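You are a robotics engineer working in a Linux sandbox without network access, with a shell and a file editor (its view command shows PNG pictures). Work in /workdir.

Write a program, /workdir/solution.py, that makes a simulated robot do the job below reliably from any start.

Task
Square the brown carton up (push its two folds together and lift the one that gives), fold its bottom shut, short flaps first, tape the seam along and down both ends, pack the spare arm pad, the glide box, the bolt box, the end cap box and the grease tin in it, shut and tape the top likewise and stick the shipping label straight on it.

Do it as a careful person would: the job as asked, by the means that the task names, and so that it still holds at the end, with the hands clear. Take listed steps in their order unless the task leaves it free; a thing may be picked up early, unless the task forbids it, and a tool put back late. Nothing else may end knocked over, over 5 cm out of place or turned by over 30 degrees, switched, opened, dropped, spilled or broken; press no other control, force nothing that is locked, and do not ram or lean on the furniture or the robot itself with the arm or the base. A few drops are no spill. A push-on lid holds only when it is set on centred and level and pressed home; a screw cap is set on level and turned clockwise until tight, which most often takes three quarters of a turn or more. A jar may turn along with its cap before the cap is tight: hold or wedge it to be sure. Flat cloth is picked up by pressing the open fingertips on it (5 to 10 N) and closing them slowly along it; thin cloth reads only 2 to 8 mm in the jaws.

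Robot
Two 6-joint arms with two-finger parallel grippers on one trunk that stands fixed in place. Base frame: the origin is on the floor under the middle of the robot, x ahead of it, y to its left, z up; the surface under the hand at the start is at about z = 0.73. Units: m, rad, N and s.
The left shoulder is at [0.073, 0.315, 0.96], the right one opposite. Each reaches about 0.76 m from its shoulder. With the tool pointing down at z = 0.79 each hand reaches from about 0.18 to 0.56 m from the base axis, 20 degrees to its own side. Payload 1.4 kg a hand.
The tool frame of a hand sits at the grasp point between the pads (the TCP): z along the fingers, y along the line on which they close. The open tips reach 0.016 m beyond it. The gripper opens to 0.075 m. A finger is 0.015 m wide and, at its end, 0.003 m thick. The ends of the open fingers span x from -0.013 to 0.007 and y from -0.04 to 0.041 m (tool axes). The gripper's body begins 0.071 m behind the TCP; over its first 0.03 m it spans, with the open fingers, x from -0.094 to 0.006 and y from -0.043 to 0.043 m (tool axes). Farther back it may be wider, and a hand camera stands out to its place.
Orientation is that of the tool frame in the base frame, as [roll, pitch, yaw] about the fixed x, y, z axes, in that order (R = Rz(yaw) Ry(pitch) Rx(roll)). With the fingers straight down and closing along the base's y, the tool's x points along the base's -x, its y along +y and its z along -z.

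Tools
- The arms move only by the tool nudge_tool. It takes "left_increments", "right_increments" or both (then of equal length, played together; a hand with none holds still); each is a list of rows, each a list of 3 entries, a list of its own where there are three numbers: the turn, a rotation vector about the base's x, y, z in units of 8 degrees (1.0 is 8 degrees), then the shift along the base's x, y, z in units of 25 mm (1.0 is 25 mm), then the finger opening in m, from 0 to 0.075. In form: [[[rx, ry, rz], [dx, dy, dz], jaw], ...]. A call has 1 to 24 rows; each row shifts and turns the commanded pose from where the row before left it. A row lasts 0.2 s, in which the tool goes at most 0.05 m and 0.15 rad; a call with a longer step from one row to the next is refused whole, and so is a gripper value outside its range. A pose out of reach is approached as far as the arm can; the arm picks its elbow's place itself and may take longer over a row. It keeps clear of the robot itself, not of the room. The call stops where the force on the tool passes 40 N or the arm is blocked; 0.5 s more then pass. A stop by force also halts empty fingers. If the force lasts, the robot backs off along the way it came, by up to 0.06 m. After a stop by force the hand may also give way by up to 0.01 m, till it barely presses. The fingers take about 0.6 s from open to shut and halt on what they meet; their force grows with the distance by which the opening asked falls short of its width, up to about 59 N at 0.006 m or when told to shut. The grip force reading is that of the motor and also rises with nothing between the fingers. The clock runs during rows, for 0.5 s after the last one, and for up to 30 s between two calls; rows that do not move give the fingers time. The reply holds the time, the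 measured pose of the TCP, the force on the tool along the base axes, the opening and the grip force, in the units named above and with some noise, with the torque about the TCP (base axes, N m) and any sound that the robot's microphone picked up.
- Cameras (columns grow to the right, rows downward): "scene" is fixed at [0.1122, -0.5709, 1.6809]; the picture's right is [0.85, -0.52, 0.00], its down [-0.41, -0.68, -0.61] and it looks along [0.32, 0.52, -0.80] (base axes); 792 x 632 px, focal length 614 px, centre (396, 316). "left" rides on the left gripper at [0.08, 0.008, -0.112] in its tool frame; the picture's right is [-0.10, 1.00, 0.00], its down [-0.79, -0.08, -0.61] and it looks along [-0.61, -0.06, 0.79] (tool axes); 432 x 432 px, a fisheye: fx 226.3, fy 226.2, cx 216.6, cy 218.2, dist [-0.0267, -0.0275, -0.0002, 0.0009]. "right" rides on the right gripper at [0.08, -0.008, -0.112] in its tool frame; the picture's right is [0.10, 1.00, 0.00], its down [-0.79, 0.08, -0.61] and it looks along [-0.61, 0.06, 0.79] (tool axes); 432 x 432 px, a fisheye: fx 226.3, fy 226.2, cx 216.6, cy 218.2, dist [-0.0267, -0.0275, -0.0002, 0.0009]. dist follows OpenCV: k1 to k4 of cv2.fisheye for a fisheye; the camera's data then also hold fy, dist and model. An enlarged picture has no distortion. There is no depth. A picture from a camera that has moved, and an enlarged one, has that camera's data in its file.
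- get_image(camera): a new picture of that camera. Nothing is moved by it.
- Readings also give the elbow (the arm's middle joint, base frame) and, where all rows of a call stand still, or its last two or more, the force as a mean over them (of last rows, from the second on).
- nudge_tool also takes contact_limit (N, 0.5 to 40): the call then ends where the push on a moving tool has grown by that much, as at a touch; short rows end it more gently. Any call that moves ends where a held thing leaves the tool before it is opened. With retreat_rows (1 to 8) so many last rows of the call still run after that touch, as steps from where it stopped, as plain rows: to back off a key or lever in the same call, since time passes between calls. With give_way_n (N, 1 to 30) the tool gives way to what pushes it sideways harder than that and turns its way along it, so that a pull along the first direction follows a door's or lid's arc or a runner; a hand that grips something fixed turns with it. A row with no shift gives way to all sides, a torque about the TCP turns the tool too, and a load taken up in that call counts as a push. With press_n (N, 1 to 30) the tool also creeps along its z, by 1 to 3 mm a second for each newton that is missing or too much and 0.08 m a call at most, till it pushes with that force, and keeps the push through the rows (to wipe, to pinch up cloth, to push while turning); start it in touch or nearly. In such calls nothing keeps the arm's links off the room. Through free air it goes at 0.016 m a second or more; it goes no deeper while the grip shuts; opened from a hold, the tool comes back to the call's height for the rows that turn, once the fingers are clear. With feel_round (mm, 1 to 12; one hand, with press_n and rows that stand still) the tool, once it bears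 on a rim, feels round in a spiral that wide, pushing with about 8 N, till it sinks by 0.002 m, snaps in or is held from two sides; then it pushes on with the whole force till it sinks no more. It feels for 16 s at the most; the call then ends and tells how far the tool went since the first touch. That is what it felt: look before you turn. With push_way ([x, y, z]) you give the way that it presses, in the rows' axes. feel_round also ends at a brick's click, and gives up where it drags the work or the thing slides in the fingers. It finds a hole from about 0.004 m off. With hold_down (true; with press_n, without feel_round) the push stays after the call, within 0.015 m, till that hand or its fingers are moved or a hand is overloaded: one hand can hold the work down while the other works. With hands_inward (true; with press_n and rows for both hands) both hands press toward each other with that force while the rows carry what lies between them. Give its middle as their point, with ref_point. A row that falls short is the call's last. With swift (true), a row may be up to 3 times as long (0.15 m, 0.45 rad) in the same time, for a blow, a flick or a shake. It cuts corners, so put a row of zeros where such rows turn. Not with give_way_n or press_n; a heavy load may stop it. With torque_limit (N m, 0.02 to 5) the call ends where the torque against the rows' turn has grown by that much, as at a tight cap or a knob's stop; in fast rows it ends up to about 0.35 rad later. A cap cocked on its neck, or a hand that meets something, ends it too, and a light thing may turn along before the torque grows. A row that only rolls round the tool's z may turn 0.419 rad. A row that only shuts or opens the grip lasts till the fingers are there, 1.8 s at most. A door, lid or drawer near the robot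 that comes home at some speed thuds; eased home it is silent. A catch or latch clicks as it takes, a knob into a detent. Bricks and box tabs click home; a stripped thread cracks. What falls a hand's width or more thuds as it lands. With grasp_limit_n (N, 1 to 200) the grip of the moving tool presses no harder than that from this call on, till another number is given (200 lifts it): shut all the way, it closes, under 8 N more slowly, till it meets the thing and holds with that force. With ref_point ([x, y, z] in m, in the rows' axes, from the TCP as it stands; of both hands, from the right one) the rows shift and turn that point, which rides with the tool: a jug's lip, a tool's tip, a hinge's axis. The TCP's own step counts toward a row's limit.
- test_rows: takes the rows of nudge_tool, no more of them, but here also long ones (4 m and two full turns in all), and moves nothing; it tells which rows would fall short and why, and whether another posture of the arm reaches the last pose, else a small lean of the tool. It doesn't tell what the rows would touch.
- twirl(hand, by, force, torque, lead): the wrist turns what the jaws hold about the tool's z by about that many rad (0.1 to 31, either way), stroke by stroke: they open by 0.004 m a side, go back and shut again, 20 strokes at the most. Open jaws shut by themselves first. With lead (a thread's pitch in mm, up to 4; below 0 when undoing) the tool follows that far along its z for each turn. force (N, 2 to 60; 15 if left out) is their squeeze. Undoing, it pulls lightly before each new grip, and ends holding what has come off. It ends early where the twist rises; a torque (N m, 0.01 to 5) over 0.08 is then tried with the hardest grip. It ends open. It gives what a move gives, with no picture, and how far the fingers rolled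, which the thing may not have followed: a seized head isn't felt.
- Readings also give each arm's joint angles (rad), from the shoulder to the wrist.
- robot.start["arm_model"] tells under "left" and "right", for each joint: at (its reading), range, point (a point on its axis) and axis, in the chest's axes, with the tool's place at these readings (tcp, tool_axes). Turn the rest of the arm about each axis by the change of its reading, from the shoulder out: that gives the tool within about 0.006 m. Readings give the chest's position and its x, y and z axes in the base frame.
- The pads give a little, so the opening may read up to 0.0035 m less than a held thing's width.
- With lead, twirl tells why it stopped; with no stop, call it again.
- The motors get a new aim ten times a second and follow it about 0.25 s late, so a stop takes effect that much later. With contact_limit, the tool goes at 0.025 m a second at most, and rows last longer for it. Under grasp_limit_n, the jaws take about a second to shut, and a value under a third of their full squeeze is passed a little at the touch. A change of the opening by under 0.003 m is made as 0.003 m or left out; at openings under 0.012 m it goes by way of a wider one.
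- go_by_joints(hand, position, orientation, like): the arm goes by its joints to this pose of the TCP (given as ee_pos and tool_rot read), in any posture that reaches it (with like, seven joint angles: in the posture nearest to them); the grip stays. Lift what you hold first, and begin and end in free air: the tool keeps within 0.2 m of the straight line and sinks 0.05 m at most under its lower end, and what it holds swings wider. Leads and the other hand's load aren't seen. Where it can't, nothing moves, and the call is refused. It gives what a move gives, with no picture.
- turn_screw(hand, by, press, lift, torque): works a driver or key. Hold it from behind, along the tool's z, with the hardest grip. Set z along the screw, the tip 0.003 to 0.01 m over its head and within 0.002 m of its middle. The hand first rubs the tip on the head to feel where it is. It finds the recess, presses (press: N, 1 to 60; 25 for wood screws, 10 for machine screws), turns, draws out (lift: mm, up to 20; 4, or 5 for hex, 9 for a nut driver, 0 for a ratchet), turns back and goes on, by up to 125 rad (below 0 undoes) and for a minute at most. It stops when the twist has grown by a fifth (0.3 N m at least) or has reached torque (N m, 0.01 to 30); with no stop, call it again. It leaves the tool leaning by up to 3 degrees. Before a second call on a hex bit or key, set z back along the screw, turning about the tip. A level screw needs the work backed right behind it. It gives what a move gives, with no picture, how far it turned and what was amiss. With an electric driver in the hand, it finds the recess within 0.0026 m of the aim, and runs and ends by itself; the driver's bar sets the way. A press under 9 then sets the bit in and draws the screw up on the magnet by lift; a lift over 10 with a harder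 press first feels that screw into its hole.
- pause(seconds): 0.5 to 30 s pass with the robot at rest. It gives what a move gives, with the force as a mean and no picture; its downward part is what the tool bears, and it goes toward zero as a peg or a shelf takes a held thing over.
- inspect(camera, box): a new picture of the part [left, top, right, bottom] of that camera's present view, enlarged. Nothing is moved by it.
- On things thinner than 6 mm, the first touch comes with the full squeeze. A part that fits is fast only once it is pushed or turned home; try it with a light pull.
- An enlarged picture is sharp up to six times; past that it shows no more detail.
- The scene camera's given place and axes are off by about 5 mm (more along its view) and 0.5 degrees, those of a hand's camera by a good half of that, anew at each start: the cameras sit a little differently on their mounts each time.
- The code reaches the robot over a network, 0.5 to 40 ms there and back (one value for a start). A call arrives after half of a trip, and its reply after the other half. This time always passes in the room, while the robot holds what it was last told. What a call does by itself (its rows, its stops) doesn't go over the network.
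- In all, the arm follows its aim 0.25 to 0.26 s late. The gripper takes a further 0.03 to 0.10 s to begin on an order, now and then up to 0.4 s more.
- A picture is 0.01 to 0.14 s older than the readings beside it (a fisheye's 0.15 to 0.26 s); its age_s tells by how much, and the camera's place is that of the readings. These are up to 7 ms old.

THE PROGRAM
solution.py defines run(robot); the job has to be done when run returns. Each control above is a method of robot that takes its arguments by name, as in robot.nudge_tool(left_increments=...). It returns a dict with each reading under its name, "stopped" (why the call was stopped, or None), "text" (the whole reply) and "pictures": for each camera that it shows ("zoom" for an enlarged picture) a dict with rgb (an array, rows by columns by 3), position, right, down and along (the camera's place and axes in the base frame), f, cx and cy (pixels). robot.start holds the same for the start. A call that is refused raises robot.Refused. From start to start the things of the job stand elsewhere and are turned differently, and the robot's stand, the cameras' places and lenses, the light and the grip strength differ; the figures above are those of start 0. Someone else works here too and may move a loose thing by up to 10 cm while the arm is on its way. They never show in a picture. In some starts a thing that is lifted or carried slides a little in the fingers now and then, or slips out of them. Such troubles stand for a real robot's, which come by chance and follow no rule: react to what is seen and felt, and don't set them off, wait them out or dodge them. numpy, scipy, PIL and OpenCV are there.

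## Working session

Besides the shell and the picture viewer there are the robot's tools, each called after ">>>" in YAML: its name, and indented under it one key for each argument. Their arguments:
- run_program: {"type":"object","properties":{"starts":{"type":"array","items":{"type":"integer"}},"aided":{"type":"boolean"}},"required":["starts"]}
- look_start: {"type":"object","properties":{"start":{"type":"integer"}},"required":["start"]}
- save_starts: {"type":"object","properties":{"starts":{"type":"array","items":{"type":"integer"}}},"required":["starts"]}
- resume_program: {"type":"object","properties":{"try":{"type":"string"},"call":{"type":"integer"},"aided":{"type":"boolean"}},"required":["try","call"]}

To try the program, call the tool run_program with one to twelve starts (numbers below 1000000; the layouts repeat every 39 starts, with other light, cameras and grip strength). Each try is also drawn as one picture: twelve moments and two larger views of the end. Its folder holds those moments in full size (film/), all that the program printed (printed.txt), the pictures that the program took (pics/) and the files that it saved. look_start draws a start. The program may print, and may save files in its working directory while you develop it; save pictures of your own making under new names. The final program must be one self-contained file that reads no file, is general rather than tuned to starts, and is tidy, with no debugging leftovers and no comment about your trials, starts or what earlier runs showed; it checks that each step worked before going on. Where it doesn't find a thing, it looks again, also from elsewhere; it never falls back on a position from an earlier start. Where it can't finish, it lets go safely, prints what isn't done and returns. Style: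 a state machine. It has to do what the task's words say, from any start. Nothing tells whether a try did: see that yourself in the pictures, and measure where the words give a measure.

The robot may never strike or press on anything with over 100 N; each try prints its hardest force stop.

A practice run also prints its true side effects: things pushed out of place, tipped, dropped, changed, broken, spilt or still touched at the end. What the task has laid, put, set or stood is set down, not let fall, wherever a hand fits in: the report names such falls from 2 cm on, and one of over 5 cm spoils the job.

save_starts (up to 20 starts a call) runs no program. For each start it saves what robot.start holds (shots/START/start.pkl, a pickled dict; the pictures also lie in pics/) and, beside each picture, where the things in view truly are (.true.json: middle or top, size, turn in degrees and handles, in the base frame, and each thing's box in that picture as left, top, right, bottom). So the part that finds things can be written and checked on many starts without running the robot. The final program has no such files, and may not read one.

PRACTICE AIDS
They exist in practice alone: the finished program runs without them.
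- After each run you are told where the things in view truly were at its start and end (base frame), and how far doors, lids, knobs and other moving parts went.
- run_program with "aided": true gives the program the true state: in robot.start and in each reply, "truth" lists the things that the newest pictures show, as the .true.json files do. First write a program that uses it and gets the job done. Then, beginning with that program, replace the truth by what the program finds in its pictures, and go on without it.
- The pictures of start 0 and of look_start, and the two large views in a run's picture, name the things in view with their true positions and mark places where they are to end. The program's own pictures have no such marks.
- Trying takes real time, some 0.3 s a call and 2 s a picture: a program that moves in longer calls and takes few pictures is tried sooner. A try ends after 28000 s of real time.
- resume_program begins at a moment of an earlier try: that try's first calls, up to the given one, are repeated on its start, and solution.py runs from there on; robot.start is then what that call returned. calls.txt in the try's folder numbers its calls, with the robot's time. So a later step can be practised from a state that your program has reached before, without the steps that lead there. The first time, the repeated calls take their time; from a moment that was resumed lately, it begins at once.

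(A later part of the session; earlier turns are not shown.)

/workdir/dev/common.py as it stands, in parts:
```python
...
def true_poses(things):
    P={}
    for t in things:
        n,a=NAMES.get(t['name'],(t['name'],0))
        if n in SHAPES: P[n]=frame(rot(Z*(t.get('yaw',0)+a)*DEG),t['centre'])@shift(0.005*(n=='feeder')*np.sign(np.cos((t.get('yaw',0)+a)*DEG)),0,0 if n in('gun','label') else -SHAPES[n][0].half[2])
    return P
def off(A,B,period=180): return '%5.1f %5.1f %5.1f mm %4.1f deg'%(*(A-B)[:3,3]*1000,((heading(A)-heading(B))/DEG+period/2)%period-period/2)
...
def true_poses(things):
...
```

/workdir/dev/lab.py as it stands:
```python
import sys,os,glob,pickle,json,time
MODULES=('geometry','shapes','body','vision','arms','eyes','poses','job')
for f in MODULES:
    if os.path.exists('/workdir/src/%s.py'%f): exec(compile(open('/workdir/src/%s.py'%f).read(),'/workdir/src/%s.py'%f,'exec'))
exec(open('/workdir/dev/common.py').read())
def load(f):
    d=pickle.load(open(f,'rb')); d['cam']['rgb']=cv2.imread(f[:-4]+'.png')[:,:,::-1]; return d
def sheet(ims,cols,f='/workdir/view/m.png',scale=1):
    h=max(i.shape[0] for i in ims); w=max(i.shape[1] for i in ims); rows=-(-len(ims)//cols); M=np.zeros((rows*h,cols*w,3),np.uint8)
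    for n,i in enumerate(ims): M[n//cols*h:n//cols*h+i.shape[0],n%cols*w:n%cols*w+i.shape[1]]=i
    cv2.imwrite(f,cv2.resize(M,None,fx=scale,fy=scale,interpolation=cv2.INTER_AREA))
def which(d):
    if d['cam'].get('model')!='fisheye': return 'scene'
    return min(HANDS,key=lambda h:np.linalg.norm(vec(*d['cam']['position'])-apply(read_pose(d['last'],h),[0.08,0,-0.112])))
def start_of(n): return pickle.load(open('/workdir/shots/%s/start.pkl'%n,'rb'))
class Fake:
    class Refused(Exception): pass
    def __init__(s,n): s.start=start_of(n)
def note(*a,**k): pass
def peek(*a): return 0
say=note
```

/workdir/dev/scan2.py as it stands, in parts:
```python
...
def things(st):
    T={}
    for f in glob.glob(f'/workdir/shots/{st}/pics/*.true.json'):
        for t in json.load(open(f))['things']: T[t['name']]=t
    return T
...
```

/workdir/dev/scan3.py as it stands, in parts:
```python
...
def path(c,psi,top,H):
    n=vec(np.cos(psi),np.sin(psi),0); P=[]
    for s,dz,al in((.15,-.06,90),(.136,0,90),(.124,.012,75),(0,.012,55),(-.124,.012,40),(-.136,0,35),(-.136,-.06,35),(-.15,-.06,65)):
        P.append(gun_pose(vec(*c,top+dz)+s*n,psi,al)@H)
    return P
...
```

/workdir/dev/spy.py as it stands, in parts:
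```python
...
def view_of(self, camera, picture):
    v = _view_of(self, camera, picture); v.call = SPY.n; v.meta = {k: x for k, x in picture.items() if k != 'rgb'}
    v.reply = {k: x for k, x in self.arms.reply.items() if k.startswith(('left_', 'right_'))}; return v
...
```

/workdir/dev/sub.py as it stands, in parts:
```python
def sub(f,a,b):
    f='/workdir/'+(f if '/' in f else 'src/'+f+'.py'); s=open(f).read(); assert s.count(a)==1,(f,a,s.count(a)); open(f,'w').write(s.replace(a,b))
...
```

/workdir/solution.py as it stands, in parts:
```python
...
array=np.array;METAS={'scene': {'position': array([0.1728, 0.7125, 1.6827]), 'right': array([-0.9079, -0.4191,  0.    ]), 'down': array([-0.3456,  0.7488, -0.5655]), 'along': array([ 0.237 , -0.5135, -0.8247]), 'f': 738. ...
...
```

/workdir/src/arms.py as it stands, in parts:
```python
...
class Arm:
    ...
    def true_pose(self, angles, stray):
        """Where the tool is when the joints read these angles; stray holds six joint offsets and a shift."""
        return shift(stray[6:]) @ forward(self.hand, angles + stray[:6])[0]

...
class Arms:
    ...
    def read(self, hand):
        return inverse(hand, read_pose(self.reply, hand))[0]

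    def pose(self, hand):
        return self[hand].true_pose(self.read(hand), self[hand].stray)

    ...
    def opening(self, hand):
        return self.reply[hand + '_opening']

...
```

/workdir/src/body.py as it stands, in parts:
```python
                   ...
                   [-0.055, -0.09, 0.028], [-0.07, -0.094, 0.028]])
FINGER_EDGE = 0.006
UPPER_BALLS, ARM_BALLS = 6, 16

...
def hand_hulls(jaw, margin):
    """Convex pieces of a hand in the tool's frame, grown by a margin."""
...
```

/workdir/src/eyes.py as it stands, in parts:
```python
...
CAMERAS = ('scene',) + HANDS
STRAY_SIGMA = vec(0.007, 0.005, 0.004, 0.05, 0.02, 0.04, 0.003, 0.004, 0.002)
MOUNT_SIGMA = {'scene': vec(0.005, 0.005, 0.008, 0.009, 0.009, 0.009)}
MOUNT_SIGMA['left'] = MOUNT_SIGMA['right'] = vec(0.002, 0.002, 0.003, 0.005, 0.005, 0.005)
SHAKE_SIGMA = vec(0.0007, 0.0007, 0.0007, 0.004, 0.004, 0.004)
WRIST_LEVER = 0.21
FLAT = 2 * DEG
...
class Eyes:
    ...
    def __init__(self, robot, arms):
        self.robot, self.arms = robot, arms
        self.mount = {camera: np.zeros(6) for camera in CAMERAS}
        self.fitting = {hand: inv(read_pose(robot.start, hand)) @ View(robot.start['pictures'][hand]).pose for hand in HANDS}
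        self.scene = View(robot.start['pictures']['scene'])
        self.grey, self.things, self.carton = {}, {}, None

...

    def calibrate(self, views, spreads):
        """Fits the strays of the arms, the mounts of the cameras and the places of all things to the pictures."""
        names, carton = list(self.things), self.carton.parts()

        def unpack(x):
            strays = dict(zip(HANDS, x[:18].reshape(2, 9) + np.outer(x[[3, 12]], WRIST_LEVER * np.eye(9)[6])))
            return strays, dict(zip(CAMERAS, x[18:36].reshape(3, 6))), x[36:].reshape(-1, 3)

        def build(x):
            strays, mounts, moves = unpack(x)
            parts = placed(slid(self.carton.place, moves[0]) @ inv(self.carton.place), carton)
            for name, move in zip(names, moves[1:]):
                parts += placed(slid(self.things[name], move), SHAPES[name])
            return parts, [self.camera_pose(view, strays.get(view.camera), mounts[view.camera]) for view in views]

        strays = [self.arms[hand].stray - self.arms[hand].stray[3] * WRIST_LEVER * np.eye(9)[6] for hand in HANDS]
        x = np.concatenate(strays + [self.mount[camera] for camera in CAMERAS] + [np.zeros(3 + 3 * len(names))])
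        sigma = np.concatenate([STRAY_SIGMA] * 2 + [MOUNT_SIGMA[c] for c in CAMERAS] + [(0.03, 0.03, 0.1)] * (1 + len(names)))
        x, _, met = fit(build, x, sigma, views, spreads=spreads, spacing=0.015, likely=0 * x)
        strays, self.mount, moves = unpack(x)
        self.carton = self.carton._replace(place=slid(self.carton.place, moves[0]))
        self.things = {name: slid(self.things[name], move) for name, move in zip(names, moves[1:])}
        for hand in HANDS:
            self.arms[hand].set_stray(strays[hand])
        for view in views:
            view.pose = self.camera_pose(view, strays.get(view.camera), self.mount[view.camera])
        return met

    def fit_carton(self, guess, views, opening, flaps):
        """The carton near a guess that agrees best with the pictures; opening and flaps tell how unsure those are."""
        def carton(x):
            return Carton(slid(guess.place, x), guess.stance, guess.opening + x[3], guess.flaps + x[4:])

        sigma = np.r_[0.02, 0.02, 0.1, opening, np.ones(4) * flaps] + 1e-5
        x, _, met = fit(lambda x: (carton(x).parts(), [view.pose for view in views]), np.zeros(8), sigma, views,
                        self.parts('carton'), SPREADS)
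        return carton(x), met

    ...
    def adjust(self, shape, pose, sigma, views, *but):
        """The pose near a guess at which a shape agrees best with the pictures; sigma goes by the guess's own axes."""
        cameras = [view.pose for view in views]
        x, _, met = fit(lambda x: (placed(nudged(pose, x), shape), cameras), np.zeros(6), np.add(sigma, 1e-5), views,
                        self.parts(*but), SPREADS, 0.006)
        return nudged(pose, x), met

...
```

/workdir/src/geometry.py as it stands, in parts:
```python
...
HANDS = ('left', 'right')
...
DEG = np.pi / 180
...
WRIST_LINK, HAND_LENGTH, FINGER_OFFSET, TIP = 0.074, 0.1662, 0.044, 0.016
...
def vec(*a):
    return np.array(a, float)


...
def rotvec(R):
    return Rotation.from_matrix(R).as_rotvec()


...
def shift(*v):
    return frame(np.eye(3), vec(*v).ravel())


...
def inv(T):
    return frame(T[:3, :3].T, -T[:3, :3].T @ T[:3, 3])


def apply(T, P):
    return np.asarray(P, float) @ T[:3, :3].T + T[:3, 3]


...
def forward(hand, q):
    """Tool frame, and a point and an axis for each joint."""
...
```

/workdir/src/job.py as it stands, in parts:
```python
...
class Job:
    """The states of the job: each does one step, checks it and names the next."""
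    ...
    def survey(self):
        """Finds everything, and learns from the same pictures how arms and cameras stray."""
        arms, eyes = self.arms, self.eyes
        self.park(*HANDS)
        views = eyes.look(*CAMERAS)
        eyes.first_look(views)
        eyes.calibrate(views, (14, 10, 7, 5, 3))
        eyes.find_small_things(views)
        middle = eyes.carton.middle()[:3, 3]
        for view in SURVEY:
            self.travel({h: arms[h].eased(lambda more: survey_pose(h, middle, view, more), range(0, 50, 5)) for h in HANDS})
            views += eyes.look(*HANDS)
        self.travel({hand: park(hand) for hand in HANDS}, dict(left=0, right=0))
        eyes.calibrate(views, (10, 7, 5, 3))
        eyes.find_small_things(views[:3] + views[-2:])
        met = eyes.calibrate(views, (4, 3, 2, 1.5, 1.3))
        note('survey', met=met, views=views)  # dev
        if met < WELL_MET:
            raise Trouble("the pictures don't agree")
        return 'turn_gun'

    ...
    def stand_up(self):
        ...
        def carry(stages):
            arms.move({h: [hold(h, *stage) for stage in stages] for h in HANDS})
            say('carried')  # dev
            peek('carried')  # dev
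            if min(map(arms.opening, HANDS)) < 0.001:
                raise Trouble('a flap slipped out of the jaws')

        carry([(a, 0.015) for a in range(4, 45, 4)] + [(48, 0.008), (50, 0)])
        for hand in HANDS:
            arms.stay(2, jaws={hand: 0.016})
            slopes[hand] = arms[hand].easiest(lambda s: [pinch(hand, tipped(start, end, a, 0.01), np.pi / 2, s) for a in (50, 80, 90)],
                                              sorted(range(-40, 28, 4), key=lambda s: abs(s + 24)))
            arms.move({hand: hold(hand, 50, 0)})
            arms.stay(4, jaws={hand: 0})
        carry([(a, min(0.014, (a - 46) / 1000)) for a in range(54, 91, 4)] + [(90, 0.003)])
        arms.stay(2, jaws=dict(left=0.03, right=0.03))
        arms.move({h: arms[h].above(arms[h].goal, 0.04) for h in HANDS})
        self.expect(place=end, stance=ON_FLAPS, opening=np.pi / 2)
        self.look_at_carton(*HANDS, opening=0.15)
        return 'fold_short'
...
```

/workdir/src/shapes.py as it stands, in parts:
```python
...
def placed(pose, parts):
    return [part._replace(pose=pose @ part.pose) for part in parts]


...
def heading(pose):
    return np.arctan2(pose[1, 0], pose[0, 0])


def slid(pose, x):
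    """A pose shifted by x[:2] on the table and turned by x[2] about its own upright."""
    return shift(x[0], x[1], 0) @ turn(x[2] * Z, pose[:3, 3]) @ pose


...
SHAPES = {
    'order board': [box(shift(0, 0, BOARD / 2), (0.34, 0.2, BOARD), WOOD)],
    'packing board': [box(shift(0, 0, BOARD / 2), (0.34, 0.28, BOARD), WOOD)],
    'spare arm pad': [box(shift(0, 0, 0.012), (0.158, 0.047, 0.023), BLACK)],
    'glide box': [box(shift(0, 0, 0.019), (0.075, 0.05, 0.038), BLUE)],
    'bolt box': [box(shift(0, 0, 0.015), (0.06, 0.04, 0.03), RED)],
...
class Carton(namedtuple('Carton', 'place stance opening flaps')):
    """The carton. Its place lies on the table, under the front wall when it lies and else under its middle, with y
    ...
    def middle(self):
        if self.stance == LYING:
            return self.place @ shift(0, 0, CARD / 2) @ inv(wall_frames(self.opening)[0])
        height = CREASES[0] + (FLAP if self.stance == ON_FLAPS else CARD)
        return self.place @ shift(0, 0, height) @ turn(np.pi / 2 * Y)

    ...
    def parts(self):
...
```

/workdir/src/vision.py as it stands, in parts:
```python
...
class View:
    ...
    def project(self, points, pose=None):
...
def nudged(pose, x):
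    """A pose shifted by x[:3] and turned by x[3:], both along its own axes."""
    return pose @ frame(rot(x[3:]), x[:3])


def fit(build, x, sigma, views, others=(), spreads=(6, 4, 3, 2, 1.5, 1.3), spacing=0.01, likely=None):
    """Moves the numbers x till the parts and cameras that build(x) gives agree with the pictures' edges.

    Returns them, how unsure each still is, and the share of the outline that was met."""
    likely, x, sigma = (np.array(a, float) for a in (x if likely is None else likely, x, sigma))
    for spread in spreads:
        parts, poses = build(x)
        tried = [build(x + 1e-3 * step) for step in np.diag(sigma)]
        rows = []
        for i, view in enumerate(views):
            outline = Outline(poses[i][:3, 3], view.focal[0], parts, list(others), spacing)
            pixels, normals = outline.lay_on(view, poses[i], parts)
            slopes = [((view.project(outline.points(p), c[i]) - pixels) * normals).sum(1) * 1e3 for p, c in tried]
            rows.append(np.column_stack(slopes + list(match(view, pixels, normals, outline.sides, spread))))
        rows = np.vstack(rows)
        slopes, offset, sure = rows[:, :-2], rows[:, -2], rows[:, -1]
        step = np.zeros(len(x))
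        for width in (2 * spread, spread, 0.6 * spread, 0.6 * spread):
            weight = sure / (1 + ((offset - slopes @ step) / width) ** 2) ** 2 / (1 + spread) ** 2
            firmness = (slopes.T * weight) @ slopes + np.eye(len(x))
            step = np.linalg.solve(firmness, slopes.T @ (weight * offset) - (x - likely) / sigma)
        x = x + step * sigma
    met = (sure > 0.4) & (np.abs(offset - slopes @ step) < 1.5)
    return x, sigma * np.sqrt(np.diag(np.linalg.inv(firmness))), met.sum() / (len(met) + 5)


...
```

```bash
cd /workdir; sed -i '/^ims=\[\]$/,$d' /tmp/a.py; cat >> /tmp/a.py <<'E'
E=j.eyes; parts=E.parts('carton'); v=V[1]
for fs in (1,0.99,0.98,1.01):
  f0=v.focal.copy(); v.focal=f0*fs
  x,u,met=fit(lambda x:(parts,[nudged(v.pose,x)]),np.zeros(6),vec(.01,.01,.01,.05,.05,.05),[v],E.carton.parts(),(6,4,3,2,1.5,1.3),0.004)
  print(fs,x*1000,u*1000,met); v.focal=f0
  if fs==1: C=nudged(v.pose,x)
T=C@inv(nudged(E.fitting['right'],vec(2.6,2.1,3.9,-2.1,2.5,0)/1000)); print((T-j.arms.pose('right'))[:3,3]*1000)
s=V[0]; print(s.pose)
x,u,met=fit(lambda x:(parts,[nudged(s.pose,x)]),np.zeros(6),vec(.01,.01,.01,.05,.05,.05),[s],E.carton.parts(),(6,4,3,2,1.5,1.3),0.004); print(x*1000,u*1000,met)
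rgb=cv2.imread(R+'pics/230_zoom.png'); k=4; im=cv2.resize(rgb,None,fx=k,fy=k,interpolation=cv2.INTER_CUBIC)
for P,col in ((T,(0,255,0)),(j.arms.pose('right'),(255,0,255))):
  for hull in hand_hulls(j.arms.opening('right'),0)[2:]:
    u=((s.project(apply(P,hull))+.5)*k-.5).astype(np.int32); cv2.polylines(im,[cv2.convexHull(u)],True,col)
cv2.imwrite('/workdir/view/m.png',im[100:950,1400:2500])
E
python3 /tmp/a.py
```

```text
[('scene', 198), ('right', 199)]
[ 4.192  3.355  0.807 24.932  9.862 34.584  7.022 -0.32   0.272] {'scene': array([ 0.003, -0.001, -0.003, -0.004,  0.009,  0.009]), 'left': array([ 0.001,  0.001, -0.003, -0.002,  0.003,  0.001]), 'right': array([ 0.   ,  0.001, -0.004, -0.005,  0.   ,  0.001])}
[[ 0.245  0.968  0.047  0.368]
 [ 0.946 -0.25   0.207 -0.366]
 [ 0.212 -0.006 -0.977  0.847]
 [ 0.     0.     0.     1.   ]]
1 [-1.659  3.183  2.764  6.449 -0.608 -1.879] [0.835 1.537 0.812 7.989 4.062 3.323] 0.5981873111782477
0.99 [-0.928  3.124  5.54   6.092 -3.255 -2.682] [0.802 1.471 0.763 7.74  3.919 3.33 ] 0.5960365853658537
0.98 [ 0.008  2.442  7.959  2.814 -7.393 -2.856] [0.762 1.423 0.698 7.541 3.72  3.345] 0.5884146341463414
1.01 [-2.3    2.998 -0.006  5.627  1.622 -0.809] [0.856 1.612 0.827 8.211 4.148 3.376] 0.5679389312977099
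[-4.884 -0.076  4.814]
[[-0.913 -0.339  0.227  0.17 ]
 [-0.408  0.755 -0.514  0.712]
 [ 0.003 -0.562 -0.827  1.686]
 [ 0.     0.     0.     1.   ]]
[-8.404  8.208 -1.459  5.432  3.619  5.457] [4.105 3.414 2.973 2.694 2.961 2.09 ] 0.5849056603773585
```

View /workdir/view/m.png

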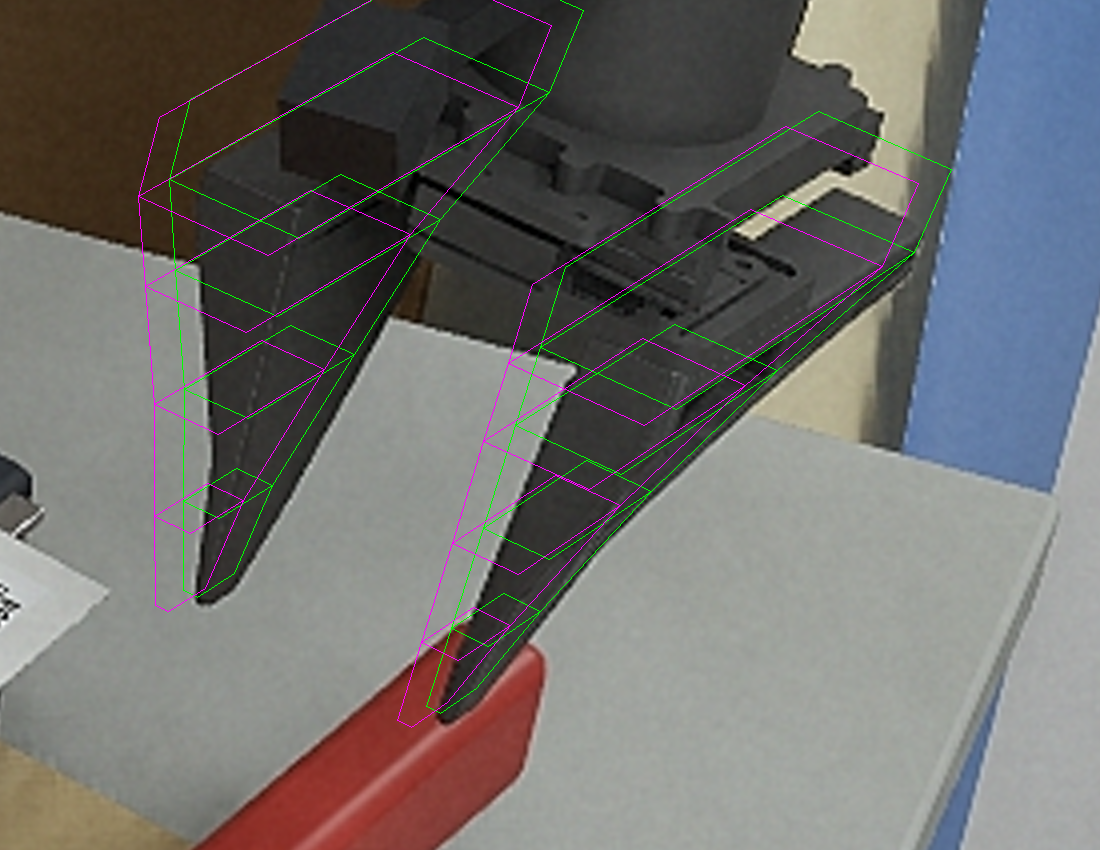

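```bash
cd /workdir; grep -h -m1 "clamp" runs/06[468]*/log.txt | cut -c1-120; cat src/geometry.py | sed -n 1,68p; cat dev/t10.py | head -40
```

```text
89 clamp left [-31.6 128.3 -2. ] right [ -35.2 -280.5 2.4] floor -1.37 over 3.78 span 408.82
67 clamp left [-32.1 128.1 -2.2] right [ -32.8 -284.9 3.7] floor 0.41 over 3.31 span 412.98
66 clamp left [-31.1 128.9 0.8] right [ -33.6 -284.6 1.6] floor -0.88 over 2.43 span 413.43
69 clamp left [-32.2 127.1 1.8] right [ -27.4 -284.8 7.8] floor 0.07 over 7.72 span 411.90
68 clamp left [-32.1 129.1 1. ] right [ -32.4 -285.6 8.9] floor -0.13 over 9.01 span 414.75
70 clamp left [-35.2 129. 0.6] right [ -31.4 -282.8 6.2] floor -1.31 over 7.53 span 411.83
73 clamp left [-30.5 130.6 1.2] right [ -37.6 -281.8 2.2] floor -0.73 over 2.94 span 412.36
70 clamp left [-33.1 127.8 2.1] right [ -28.1 -281.3 14.8] floor 1.23 over 13.58 span 409.18
70 clamp left [-32.8 128.7 0.5] right [ -31.4 -285.3 8.2] floor -0.59 over 8.80 span 413.93
69 clamp left [-28.1 128.1 0.5] right [ -30.8 -282.4 7.7] floor -1.43 over 9.08 span 410.48
68 clamp left [-30.1 128.2 1.4] right [ -27.5 -280.1 11.3] floor 0.24 over 11.10 span 408.35
68 clamp left [-36.3 126.5 1.8] right [ -23.5 -279.4 19.1] floor 1.23 over 17.88 span 405.96
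import re
from collections import Counter, namedtuple

import numpy as np
import cv2
from scipy.spatial.transform import Rotation

HANDS = ('left', 'right')
SIDE = {'left': 1, 'right': -1}
X, Y, Z = np.eye(3)
DEG = np.pi / 180
SHOULDER = {'left': np.array([0.06, 0.3, 0.96]), 'right': np.array([0.06, -0.3, 0.96])}
SHOULDER_OUT, UPPER_ARM, FOREARM, FOREARM_BEND = 0.02, 0.264, 0.2522, 0.2402
WRIST_LINK, HAND_LENGTH, FINGER_OFFSET, TIP = 0.074, 0.1662, 0.044, 0.016
JOINT_LOW = np.array([-2.5, -1.536, 0.035, -1.536, -1.536, -2.059])
JOINT_HIGH = np.array([2.5, 2.059, 3.054, 1.536, 1.536, 2.059])


def vec(*a):
    return np.array(a, float)


def unit(v):
    return np.asarray(v, float) / np.linalg.norm(v)


def rot(v):
    return cv2.Rodrigues(np.asarray(v, float))[0]


def rotvec(R):
    return Rotation.from_matrix(R).as_rotvec()


def frame(R, p):
    T = np.eye(4)
    T[:3, :3], T[:3, 3] = R, p
    return T


def shift(*v):
    return frame(np.eye(3), vec(*v).ravel())


def turn(v, about=(0, 0, 0)):
    R = rot(v)
    return frame(R, np.asarray(about) - R @ about)


def inv(T):
    return frame(T[:3, :3].T, -T[:3, :3].T @ T[:3, 3])


def apply(T, P):
    return np.asarray(P, float) @ T[:3, :3].T + T[:3, 3]


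def tool(p, z, x):
    """Tool frame at p with the fingers along z and the camera side toward x."""
    z = unit(z)
    x = unit(x - np.dot(x, z) * z)
    return frame(np.column_stack([x, np.cross(z, x), z]), p)


def blend(A, B, s):
    return frame(rot(s * rotvec(B[:3, :3] @ A[:3, :3].T)) @ A[:3, :3], A[:3, 3] + s * (B[:3, 3] - A[:3, 3]))


exec(open('/workdir/dev/lab.py').read())
O=pickle.load(open('/workdir/dev/cams.pkl','rb'))
for run in sorted(glob.glob('/workdir/runs/061*'))[:int(sys.argv[1])]:
    D=[load(f) for f in sorted(glob.glob(run+'/s*.pkl'))]; things=[t for d in D for t in d['truth']]; P=true_poses(things); K=truth_carton(things)
    r=Fake(run.split('start')[1]); A=Arms(r); E=Eyes(r,A); V=[]; t=time.time()
    for i in [0,1,2,3,4,5,6,7,15,16,17,18,19]:
        A.reply=D[i]['last']; V.append(E.view_of(which(D[i]),D[i]['cam']))
        if len(sys.argv)>2: v=View(D[i]['cam']); print(i,v.table_grey())
    E.first_look(V[:3]); print(run[-2:],'first',time.time()-t,off(E.carton.middle(),K[0]),*[off(E.things[n],P[n]) for n in E.things if n in P],sep=' | ')
    m=E.calibrate(V,(14,10,7,5,3)); print('   cal',round(m,2),time.time()-t)
    E.find_small_things(V[:3]); print('   small',time.time()-t); m=E.calibrate(V,(4,3,2,1.5,1.3)); print('   cal',round(m,2),time.time()-t)
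    G=K[0]@inv(E.carton.middle()); print('   gauge',off(E.carton.middle(),K[0]),'open',K[1]/DEG)
    for n in P: print('    ',n[:8].ljust(8),off(G@E.things[n],P[n]))
    oo=[o for o in O if o['run']==run]
    for h in HANDS:
        e=[]
        for d,o in zip(D,oo):
            if which(d)==h and o['u'][:3].max()<0.0025:
                A.reply=d['last']; v=E.view_of(h,d['cam']); c=vec(0,0,0.17); e.append(apply(G@v.pose,c)-apply(o['true'],c))
        print('    ',h,(A[h].stray[:6]/DEG).round(1),A[h].stray[6:]*1000,(E.mount[h][:3]*1000).round(1),'err',(np.mean(e,0)*1000).round(1),(np.std(e,0)*1000).round(1))
    if len(sys.argv)>2:
        ims=[]
        for v,i in list(zip(V,[0,1,2,3,4,5,6,7,15,16,17,18,19]))[1:5]:
            if v.camera=='left':
                im=draw(v,D[i]['cam']['rgb'],E.parts(),k=2.5); c=(v.project(E.things['order board'][:3,3])[0]*2.5).astype(int).clip(250,830); ims.append(im[c[1]-250:c[1]+250,c[0]-250:c[0]+250])
        sheet(ims,3); print([(t['name'],t['yaw'],t['size']) for t in D[0]['truth'] if 'carton' not in t['name'] and 'yaw' in t])
    if len(sys.argv)>3:
        for i,(d,o) in enumerate(zip(D,oo)):
            h=which(d); A.reply=d['last']; v=E.view_of(h,d['cam']); Dl=inv(o['true'])@G@v.pose
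            if h=='left': print(i,(Dl[:3,3]*1000).round(1),(rotvec(Dl[:3,:3])/DEG).round(2),'world',((G@v.pose-o['true'])[:3,3]*1000).round(1),(rotvec((G@v.pose)[:3,:3]@o['true'][:3,:3].T)/DEG).round(2),(o['u'][:3]*1000).round(1),round(o['m'],2))
```

```bash
cd /workdir; cat > dev/t13.py <<'E'
exec(open('/workdir/dev/lab.py').read())
from scipy.optimize import least_squares
def survey_of(f):
  R=os.path.dirname(f)+'/'; n=int(R.split('start')[1][:-1]); d=pickle.load(open(f,'rb')); st=d['state']
  j=Job(Fake(n)); E=j.eyes; E.__dict__.update(st['eyes']); E.carton=Carton(*st['carton'])
  for h in HANDS: j.arms[h].__dict__.update(st['arms'][h])
  fs=[f for f in sorted(glob.glob(R+'pics/*.png')) if '000_' not in f][:len(d['views'])]; V=[]
  for (cam,call,meta,reply),f in zip(d['views'],fs):
    assert cam in f; j.arms.reply=dict(reply); V.append(E.view_of(cam,dict(meta,rgb=cv2.imread(f)[:,:,::-1])))
  return n,j,V,st
def tipmount(E,h,V,y=0.0395):
    V=[v for v in V if v.camera==h][:5]
    light=np.max([np.exp(v.tints[...,2]) for v in V],0); tips=vec(0.005,0,0.016)+np.outer((-1,1),Y)*y; seen=[]
    for u,v in V[0].project(tips,E.fitting[h]).astype(int):
        w=cv2.resize(light[v-20:v+20,u-20:u+20],None,fx=4,fy=4,interpolation=cv2.INTER_CUBIC)
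        lo,hi=np.percentile(w,(5,50)); dark=w<(lo+hi)/2
        lab=cv2.connectedComponents(dark.astype(np.uint8))[1]; blob=np.argwhere(lab==np.bincount(lab[-1][dark[-1]]).argmax())
        top=blob[:,0].min(); seen.append(((blob[blob[:,0]<top+8,1].mean()+.5)/4-.5+u-20,top/4-.5+v-20))
    return least_squares(lambda x:np.r_[(V[0].project(tips,nudged(E.fitting[h],x*MOUNT_SIGMA[h]))-seen).ravel()/0.3,x],np.zeros(6)).x*MOUNT_SIGMA[h]
FILES=[f for f in sorted(glob.glob('/workdir/runs/06[248]*/n0020_survey.pkl')) if not ('064_start5' in f or '064_start6' in f)]
if __name__=='__main__':
 for f in FILES[int(sys.argv[1])::2]:
  n,j,V,st=survey_of(f); E=j.eyes; P=true_poses(st['truth'].values()); K=st['box'][0]
  parts=placed(K@inv(E.carton.middle()),E.carton.parts())+[p for m in P for p in placed(P[m],SHAPES[m])]
  M={h:tipmount(E,h,V) for h in HANDS}
  for i,v in enumerate(V):
    if v.camera=='scene': continue
    h=v.camera; C=st['gauge']; C=inv(C)@v.pose; out=[]
    for fs in (1,.985):
      f0=v.focal.copy(); v.focal=f0*fs
      x,u,met=fit(lambda x:(parts,[nudged(C,x)]),np.zeros(6),vec(.01,.01,.01,.05,.05,.05),[v],[],(6,4,3,2,1.5,1.3),0.006); v.focal=f0
      out.append((nudged(C,x),u,met))
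    pickle.dump(dict(n=n,h=h,q=v.angles,out=out,M=M[h],fitting=E.fitting[h],i=i),open('/tmp/cam_%d_%d.pkl'%(n,i),'wb'))
    print(n,i,h[0],[round(o[2],3) for o in out],end='; ')
  print()
E
(python3 dev/t13.py 0 > /tmp/o0 & python3 dev/t13.py 1 > /tmp/o1; wait); cat /tmp/o0 /tmp/o1 | cut -c1-330
```

```text
15 1 l [np.float64(0.768), np.float64(0.769)]; 15 2 r [np.float64(0.857), np.float64(0.848)]; 15 3 l [np.float64(0.578), np.float64(0.586)]; 15 4 r [np.float64(0.786), np.float64(0.72)]; 15 5 l [np.float64(0.632), np.float64(0.63)]; 15 6 r [np.float64(0.82), np.float64(0.818)]; 15 7 l [np.float64(0.847), np.float64(0.846)]; 15 8
17 1 l [np.float64(0.804), np.float64(0.797)]; 17 2 r [np.float64(0.855), np.float64(0.823)]; 17 3 l [np.float64(0.622), np.float64(0.62)]; 17 4 r [np.float64(0.77), np.float64(0.734)]; 17 5 l [np.float64(0.659), np.float64(0.656)]; 17 6 r [np.float64(0.8), np.float64(0.812)]; 17 7 l [np.float64(0.893), np.float64(0.89)]; 17 8 r
14 1 l [np.float64(0.8), np.float64(0.803)]; 14 2 r [np.float64(0.832), np.float64(0.831)]; 14 3 l [np.float64(0.724), np.float64(0.699)]; 14 4 r [np.float64(0.781), np.float64(0.716)]; 14 5 l [np.float64(0.711), np.float64(0.703)]; 14 6 r [np.float64(0.787), np.float64(0.798)]; 14 7 l [np.float64(0.947), np.float64(0.945)]; 14 
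2 1 l [np.float64(0.689), np.float64(0.697)]; 2 2 r [np.float64(0.78), np.float64(0.783)]; 2 3 l [np.float64(0.629), np.float64(0.595)]; 2 4 r [np.float64(0.778), np.float64(0.713)]; 2 5 l [np.float64(0.624), np.float64(0.618)]; 2 6 r [np.float64(0.749), np.float64(0.747)]; 2 7 l [np.float64(0.717), np.float64(0.739)]; 2 8 r [np
6 1 l [np.float64(0.809), np.float64(0.806)]; 6 2 r [np.float64(0.83), np.float64(0.817)]; 6 3 l [np.float64(0.683), np.float64(0.659)]; 6 4 r [np.float64(0.793), np.float64(0.669)]; 6 5 l [np.float64(0.635), np.float64(0.636)]; 6 6 r [np.float64(0.829), np.float64(0.816)]; 6 7 l [np.float64(0.889), np.float64(0.89)]; 6 8 r [np.
16 1 l [np.float64(0.752), np.float64(0.746)]; 16 2 r [np.float64(0.836), np.float64(0.83)]; 16 3 l [np.float64(0.629), np.float64(0.622)]; 16 4 r [np.float64(0.76), np.float64(0.695)]; 16 5 l [np.float64(0.72), np.float64(0.697)]; 16 6 r [np.float64(0.804), np.float64(0.795)]; 16 7 l [np.float64(0.873), np.float64(0.871)]; 16 8
12 1 l [np.float64(0.784), np.float64(0.772)]; 12 2 r [np.float64(0.858), np.float64(0.855)]; 12 3 l [np.float64(0.598), np.float64(0.556)]; 12 4 r [np.float64(0.729), np.float64(0.65)]; 12 5 l [np.float64(0.66), np.float64(0.654)]; 12 6 r [np.float64(0.803), np.float64(0.831)]; 12 7 l [np.float64(0.833), np.float64(0.833)]; 12 
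19 1 l [np.float64(0.803), np.float64(0.81)]; 19 2 r [np.float64(0.863), np.float64(0.836)]; 19 3 l [np.float64(0.611), np.float64(0.565)]; 19 4 r [np.float64(0.699), np.float64(0.617)]; 19 5 l [np.float64(0.622), np.float64(0.623)]; 19 6 r [np.float64(0.804), np.float64(0.843)]; 19 7 l [np.float64(0.874), np.float64(0.877)]; 19
5 1 l [np.float64(0.766), np.float64(0.75)]; 5 2 r [np.float64(0.846), np.float64(0.84)]; 5 3 l [np.float64(0.653), np.float64(0.58)]; 5 4 r [np.float64(0.797), np.float64(0.741)]; 5 5 l [np.float64(0.613), np.float64(0.608)]; 5 6 r [np.float64(0.881), np.float64(0.883)]; 5 7 l [np.float64(0.905), np.float64(0.921)]; 5 8 r [np.f
```

```bash
cd /workdir; cat > /tmp/c.py <<'E'
exec(open('/workdir/dev/lab.py').read())
from scipy.optimize import least_squares
D=[pickle.load(open(f,'rb')) for f in sorted(glob.glob('/tmp/cam_*.pkl'))]
for d in D:
    C,u,met=d['out'][0]; d['T']=C@inv(nudged(d['fitting'],d['M'])); d['u']=u
keys=sorted({(d['n'],d['h']) for d in D})
print('mean raw error by view (tool frame mm, deg):')
for i in range(1,13):
    e=np.array([np.r_[(inv(forward(d['h'],d['q'])[0])@d['T'])[:3,3]*1000,rotvec((inv(forward(d['h'],d['q'])[0])@d['T'])[:3,:3])/DEG,(d['T']-forward(d['h'],d['q'])[0])[:3,3]*1000] for d in D if d['i']==i]); print(i,e.mean(0).round(1),e.std(0).round(1))
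def model(d,s,g):
    q=d['q']; T,p,ax=forward(d['h'],q)
    com=apply(T,(-0.04,0,-0.11)); tau=np.cross(ax,com-p)@(-Z)*8
    T=shift(s[6:]+g[:3]+[0.21*s[3]*g[12],0,0])@forward(d['h'],q+s[:6]+tau*np.r_[0,g[6],g[7],g[8],g[8],g[8]]+np.r_[0,g[9:12],0,0])[0]@shift(g[3:6])
    return T
SS=vec(.007,.005,.004,.05,.02,.04,.003,.004,.002)
def solve(free):
    def res(x):
        g=np.zeros(13); g[12]=1; g[free]+=x[:len(free)]*0.01; S=x[len(free):].reshape(-1,9)*SS; r=[]
        for d in D:
            F=nudged(d['fitting'],d['M']); Dl=inv(model(d,S[keys.index((d['n'],d['h']))],g)@F)@d['T']@F
            c=vec(0,0,.22); r+=list((apply(Dl,c)-c)/vec(.0007,.0007,.001))+list(rotvec(Dl[:3,:3])/np.maximum(d['u'][3:],.003))
        return np.r_[r,x[len(free):]]
    r=least_squares(res,np.zeros(len(free)+9*len(keys)),loss='soft_l1',max_nfev=6)
    print(free,'cost',round(r.cost),(r.x[:len(free)]*10).round(1),'stray mean',(r.x[len(free):].reshape(-1,9)*SS*1000).mean(0).round(1),'sd',(r.x[len(free):].reshape(-1,9)*SS*1000).std(0).round(1),flush=True)
for free in eval(sys.argv[1]): solve(free)
E
(python3 /tmp/c.py "[[],[0,2],[6,7,8]]" > /tmp/o0 & python3 /tmp/c.py "[[3,4,5],[0,2,3,4,5,6,7,8,9,10,11]]" > /tmp/o1; wait); cat /tmp/o0; tail -2 /tmp/o1
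```

```text
mean raw error by view (tool frame mm, deg):
1 [ 3.5  1.3 -4.  -0.7 -0.3  1.1 -4.4  1.6  2.9] [1.4 3.  1.9 1.  1.8 2.1 1.6 3.2 1.5]
2 [ 1.7  2.4 -1.7 -0.2  0.4  0.2 -2.1  2.3  1.5] [1.3 3.5 2.  1.1 1.6 2.3 1.2 3.7 1.8]
3 [ 1.4  1.2 -0.6 -0.8 -0.7  1.5 -1.5  1.2 -0.2] [0.7 2.1 1.6 0.9 1.8 2.4 0.7 2.1 1.7]
4 [ 1.4 -0.2 -1.1  0.3  0.3 -0.  -1.5 -0.6  0.7] [0.6 2.3 2.5 1.  1.4 2.1 0.8 2.2 2.6]
5 [ 1.3  0.4 -1.5 -0.9  0.4  1.   0.   2.   0.3] [4.3 1.4 2.8 1.4 1.2 2.5 1.8 2.7 4.3]
6 [ 2.8 -0.1 -1.2 -0.4  0.6  0.5 -0.4 -2.9 -1. ] [2.9 2.6 3.2 1.2 1.2 2.1 2.9 2.  3.6]
7 [ 3.8  0.3 -4.3  0.4 -0.6  1.6 -2.1 -4.5  3. ] [2.1 1.3 2.8 1.8 0.7 2.1 1.7 2.2 2.5]
8 [ 4.1  0.  -1.9  0.2  0.4 -0.5 -1.6  4.2  0.5] [2.2 2.  1.6 1.6 1.  2.7 2.  1.8 1.9]
9 [ 1.8  0.2 -2.4 -0.9 -0.5  1.2 -2.8  0.7  0. ] [4.  3.4 5.6 0.7 1.9 2.1 3.  3.6 6.2]
10 [ 4.  -1.2  0.9  0.3  0.7 -0.3 -1.1 -1.8 -3.7] [3.3 3.3 5.4 0.9 1.4 2.8 3.5 3.3 5.3]
11 [-0.1  0.5 -2.8 -1.  -0.8  1.  -0.3  0.5  2.7] [1.  1.7 1.  0.8 2.  2.  1.  1.7 1.1]
12 [ 0.3  1.4 -1.6  0.   0.3  0.2 -0.7  1.3  1.5] [0.7 2.3 1.1 1.  1.6 2.4 0.8 2.3 1.2]
[] cost 834 [] stray mean [-0.3 -0.2  0.   2.4  3.1  9.4 -0.2 -0.   0.1] sd [ 1.4  0.6  0.3 32.2 11.1 40.7  0.3  0.7  0.2]
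[0, 2] cost 823 [-0.7  0.3] stray mean [-0.3 -0.1  0.   2.4  3.1  9.4 -0.  -0.1  0. ] sd [ 1.4  0.6  0.3 32.  11.2 40.7  0.3  0.7  0.2]
[6, 7, 8] cost 766 [-1.3  0.8  9.4] stray mean [-0.2 -0.   0.   0.5  3.   9.2 -0.  -0.  -0. ] sd [ 1.4  0.6  0.3 31.3 11.  40.4  0.4  0.7  0.2]
[3, 4, 5] cost 636 [ 2.3 -0.4 -2.3] stray mean [-0.3 -0.2 -0.3  2.3  5.4  7.3  0.7 -0.2 -0.1] sd [ 1.9  1.2  0.4 31.1 15.7 36.5  0.8  1.8  0.6]
[0, 2, 3, 4, 5, 6, 7, 8, 9, 10, 11] cost 632 [ 1.2 -1.8  2.3 -0.3 -2.6 -0.9 -1.1  5.6 -0.8  1.2  1.6] stray mean [-0.2 -0.   0.   2.5  3.3  9.1  0.  -0.  -0. ] sd [ 1.5  0.7  0.3 31.6 10.9 39.8  0.5  0.8  0.3]
```

```bash
cd /workdir; cat dev/sub.py; cat > /tmp/e.py <<'E'
exec(open('/workdir/dev/sub.py').read())
sub('geometry',"from scipy.spatial.transform import Rotation\n","from scipy.optimize import least_squares\nfrom scipy.spatial.transform import Rotation\n")
sub('body',"FINGER_EDGE = 0.006\n","FINGER_EDGE, OPEN_TIPS = 0.006, np.array([[0.005, -0.0403, TIP], [0.005, 0.0403, TIP]])\n")
sub('eyes',"""MOUNT_SIGMA = {'scene': vec(0.005, 0.005, 0.008, 0.009, 0.009, 0.009)}
MOUNT_SIGMA['left'] = MOUNT_SIGMA['right'] = vec(0.002, 0.002, 0.003, 0.005, 0.005, 0.005)
SHAKE_SIGMA = vec(0.0007, 0.0007, 0.0007, 0.004, 0.004, 0.004)
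""","""SCENE_SIGMA, MOUNT_SIGMA = vec(0.005, 0.005, 0.008, 0.009, 0.009, 0.009), vec(0.002, 0.002, 0.004, 0.005, 0.005, 0.005)
""")
sub('eyes',"""        self.fitting = {""","""        self.likely = {camera: (np.zeros(6), MOUNT_SIGMA if camera in HANDS else SCENE_SIGMA) for camera in CAMERAS}
        self.fitting = {""")
sub('eyes',"""    def calibrate(self, views, spreads):""","""    def sight_fingertips(self, hand, views):
        \"\"\"Learns where a hand's camera sits from where the open fingertips show: they stay dark in all its pictures.\"\"\"
        views, seen = [view for view in views if view.camera == hand], []
        light = np.max([np.exp(view.tints[..., 2]) for view in views], 0)
        for u, v in views[0].project(OPEN_TIPS, self.fitting[hand]).astype(int) - 20:
            patch = cv2.resize(light[v:v + 40, u:u + 40], None, fx=4, fy=4, interpolation=cv2.INTER_CUBIC)
            blobs = cv2.connectedComponents((patch < np.percentile(patch, (3, 60)).mean()).astype(np.uint8))[1]
            rows, columns = np.nonzero(blobs == np.bincount(blobs[-1], blobs[-1] > 0).argmax())
            seen.append((u + (columns[rows < rows.min() + 8].mean() - 1.5) / 4, v + rows.min() / 4 - 0.5))

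        def misfit(x):
            return np.r_[(views[0].project(OPEN_TIPS, nudged(self.fitting[hand], x * MOUNT_SIGMA)) - seen).ravel() / 0.3, x]

        best = least_squares(misfit, np.zeros(6))
        if best.cost < 25:
            self.likely[hand] = (best.x * MOUNT_SIGMA, MOUNT_SIGMA * (0.1, 0.1, 0.1, 1, 1, 1))

    def calibrate(self, views, spreads):""")
sub('eyes',"""        sigma = np.concatenate([STRAY_SIGMA] * 2 + [MOUNT_SIGMA[c] for c in CAMERAS] + [(0.03, 0.03, 0.1)] * (1 + len(names)))
        x, _, met = fit(build, x, sigma, views, spreads=spreads, spacing=0.015, likely=0 * x)
""","""        likely, sigma = np.hstack([(0 * STRAY_SIGMA, STRAY_SIGMA)] * 2 + [self.likely[camera] for camera in CAMERAS]
                                  + [((0, 0, 0), (0.03, 0.03, 0.1))] * (1 + len(names)))
        x, met = fit(build, x, sigma, views, spreads=spreads, spacing=0.015, likely=likely)
""")
sub('eyes',"x, _, met = fit(lambda x: (carton","x, met = fit(lambda x: (carton")
sub('eyes',"x, _, met = fit(lambda x: (placed","x, met = fit(lambda x: (placed")
sub('vision',"    return x, sigma * np.sqrt(np.diag(np.linalg.inv(firmness))), met.sum() / (len(met) + 5)","    return x, met.sum() / (len(met) + 5)")
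sub('vision',"    Returns them, how unsure each still is, and the share of the outline that was met.","    Returns them, and the share of the outline that was met.")
sub('job',"""        eyes.calibrate(views, (10, 7, 5, 3))
""","""        for hand in HANDS:
            eyes.sight_fingertips(hand, views)
        eyes.calibrate(views, (10, 7, 5, 3))
""")
E
python3 /tmp/e.py; cat > /tmp/d.py <<'E'
__name__='x'
exec(open('/workdir/dev/t13.py').read())
for f in FILES[int(sys.argv[1])::2]:
  n,j,V,st=survey_of(f); E=j.eyes; P=true_poses(st['truth'].values()); K=st['box'][0]
  D=[pickle.load(open(g,'rb')) for g in glob.glob('/tmp/cam_%d_*.pkl'%n)]
  for h in HANDS: E.sight_fingertips(h,V)
  def report(tag):
    G=K@inv(E.carton.middle()); G=slid(np.eye(4),(*G[:2,3],heading(G))); s=''
    for h in HANDS:
      e=np.array([apply(G@j.arms[h].true_pose(d['q'],j.arms[h].stray),TIP*Z)-apply(d['out'][0][0]@inv(nudged(d['fitting'],E.likely[h][0])),TIP*Z) for d in D if d['h']==h])*1000
      s+=' %s %s sd %s'%(h[0],e.mean(0).round(1),e.std(0).round(1))
    e=np.array([(G@E.things[m]-P[m])[:2,3] for m in P])*1000
    print(n,tag,s,'things rms %.1f'%np.sqrt((e**2).mean()),off(E.carton.middle(),K),flush=True)
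  report('old'); met=E.calibrate(V,(4,3,2,1.5,1.3)); report('new %.2f'%met)
E
(python3 /tmp/d.py 0 > /tmp/o0 & python3 /tmp/d.py 1 > /tmp/o1; wait); cat /tmp/o0 /tmp/o1 | cut -c1-330
```

```text
def sub(f,a,b):
    f='/workdir/'+(f if '/' in f else 'src/'+f+'.py'); s=open(f).read(); assert s.count(a)==1,(f,a,s.count(a)); open(f,'w').write(s.replace(a,b))
def cut(f,a,b,new=''):
    f='/workdir/'+(f if '/' in f else 'src/'+f+'.py'); s=open(f).read(); assert s.count(a)==1,(f,a,s.count(a)); i=s.index(a); k=s.index(b,i) if b else len(s); open(f,'w').write(s[:i]+new+s[k:])
15 old  l [ 2.5  0.6 -0.7] sd [1.1 0.9 0.7] r [ 3.4  1.5 -0.4] sd [0.5 1.  0.5] things rms 1.0  -2.6  -1.5   0.0 mm -0.1 deg
15 new 0.69  l [ 1.3  1.5 -0.2] sd [1.1 0.9 0.8] r [ 2.2 -0.3 -0.1] sd [0.4 1.  0.5] things rms 1.2  -1.5  -1.2   0.0 mm -0.1 deg
17 old  l [ 0.1 -1.4 -1.6] sd [1.4 1.3 0.7] r [ 0.4  1.5 -2.7] sd [1.4 1.  0.4] things rms 2.4  -2.3   4.0  -0.1 mm  0.0 deg
17 new 0.74  l [-1.3 -0.2 -1.4] sd [1.3 1.4 0.7] r [ 0.4 -0.1 -0.3] sd [1.3 1.  0.4] things rms 2.6  -1.2   4.2  -0.1 mm -0.1 deg
14 old  l [ 2.8 -1.9 -1.3] sd [1.3 0.9 0.8] r [ 3.  -0.2  1.4] sd [0.9 1.2 0.5] things rms 0.8  -3.7   1.0  -0.0 mm  0.1 deg
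14 new 0.76  l [ 2.  -0.2 -0.1] sd [1.2 0.9 0.8] r [ 1.8 -0.8  0.2] sd [0.8 1.2 0.6] things rms 1.1  -2.8   0.5  -0.0 mm  0.1 deg
2 old  l [ 4.5 -0.7  1. ] sd [1.9 1.2 1.2] r [1.  0.3 0.3] sd [0.9 0.7 0.4] things rms 1.2  -2.8   0.6  -0.1 mm -0.0 deg
2 new 0.69  l [ 2.3  1.6 -0.7] sd [1.5 1.2 1.2] r [1.1 0.  0.9] sd [0.9 0.7 0.4] things rms 1.3  -2.0   0.1  -0.1 mm -0.2 deg
6 old  l [2.8 0.9 2.5] sd [1.3 1.  0.3] r [2.5 1.9 1.5] sd [1.4 0.6 0.4] things rms 1.7  -5.0  -0.0  -0.1 mm -0.1 deg
6 new 0.73  l [0.9 1.8 1.1] sd [1.4 1.  0.5] r [1.  0.3 1. ] sd [1.1 0.6 0.4] things rms 1.9  -3.8   0.1  -0.1 mm -0.1 deg
16 old  l [ 5.4  0.3 -0.6] sd [1.8 0.9 1.4] r [ 4.8 -0.6  2.2] sd [1.  0.9 0.5] things rms 0.8  -3.9   2.4   0.0 mm  0.5 deg
16 new 0.72  l [ 4.1  1.2 -0.8] sd [1.7 0.8 1.5] r [ 3.1 -1.   1.1] sd [0.9 0.9 0.5] things rms 0.8  -2.8   2.5   0.0 mm  0.4 deg
12 old  l [ 4.6 -0.2 -0.4] sd [1.2 1.  0.9] r [ 1.  -0.2  1.5] sd [1.1 0.8 0.6] things rms 1.4  -5.4   0.5  -0.1 mm -0.0 deg
12 new 0.70  l [ 2.9  2.  -0.2] sd [1.2 1.  0.9] r [ 0.3 -0.   0.9] sd [1.2 0.8 0.6] things rms 1.5  -4.6  -0.7  -0.1 mm -0.0 deg
19 old  l [ 1.2  0.7 -0.4] sd [1.4 1.  0.7] r [1.5 2.6 0.5] sd [1.3 1.3 0.9] things rms 2.5  -4.0   1.4  -0.1 mm -0.1 deg
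19 new 0.71  l [-0.3  1.3 -0.8] sd [1.4 1.  0.7] r [-0.7  0.5  0.7] sd [1.  1.3 1. ] things rms 2.9  -2.4   2.2  -0.1 mm  0.0 deg
5 old  l [ 1.2 -1.3  0.4] sd [1.7 1.  1.6] r [2.1 0.4 1. ] sd [1.2 0.9 0.7] things rms 0.5  -2.1   0.6  -0.0 mm -0.3 deg
5 new 0.72  l [ 0.2 -0.5 -0.5] sd [1.7 1.  1.6] r [ 1.4 -0.4  0.5] sd [1.2 0.9 0.7] things rms 0.5  -1.6   0.8  -0.0 mm -0.3 deg
```

```bash
cd /workdir; cat runs/068_start19/pics/002_scene.json; echo; cat runs/072_start19/pics/230_zoom.json; echo; cat runs/068_start19/pics/026_zoom.json
```

```text
{"position": [0.1728, 0.7125, 1.6827], "right": [-0.9079, -0.4191, 0.0], "down": [-0.3456, 0.7488, -0.5655], "along": [0.237, -0.5135, -0.8247], "f": 738.6, "cx": 396.0, "cy": 316.0, "age_s": 0.057}
{"position": [0.1728, 0.7125, 1.6827], "right": [-0.9079, -0.4191, 0.0], "down": [-0.3456, 0.7488, -0.5655], "along": [0.237, -0.5135, -0.8247], "f": 1735.3, "cx": 85.9, "cy": 718.9, "age_s": 0.049}
{"position": [0.1728, 0.7125, 1.6827], "right": [-0.9079, -0.4191, 0.0], "down": [-0.3456, 0.7488, -0.5655], "along": [0.237, -0.5135, -0.8247], "f": 1691.2, "cx": 281.5, "cy": 691.5, "age_s": 0.093}
```

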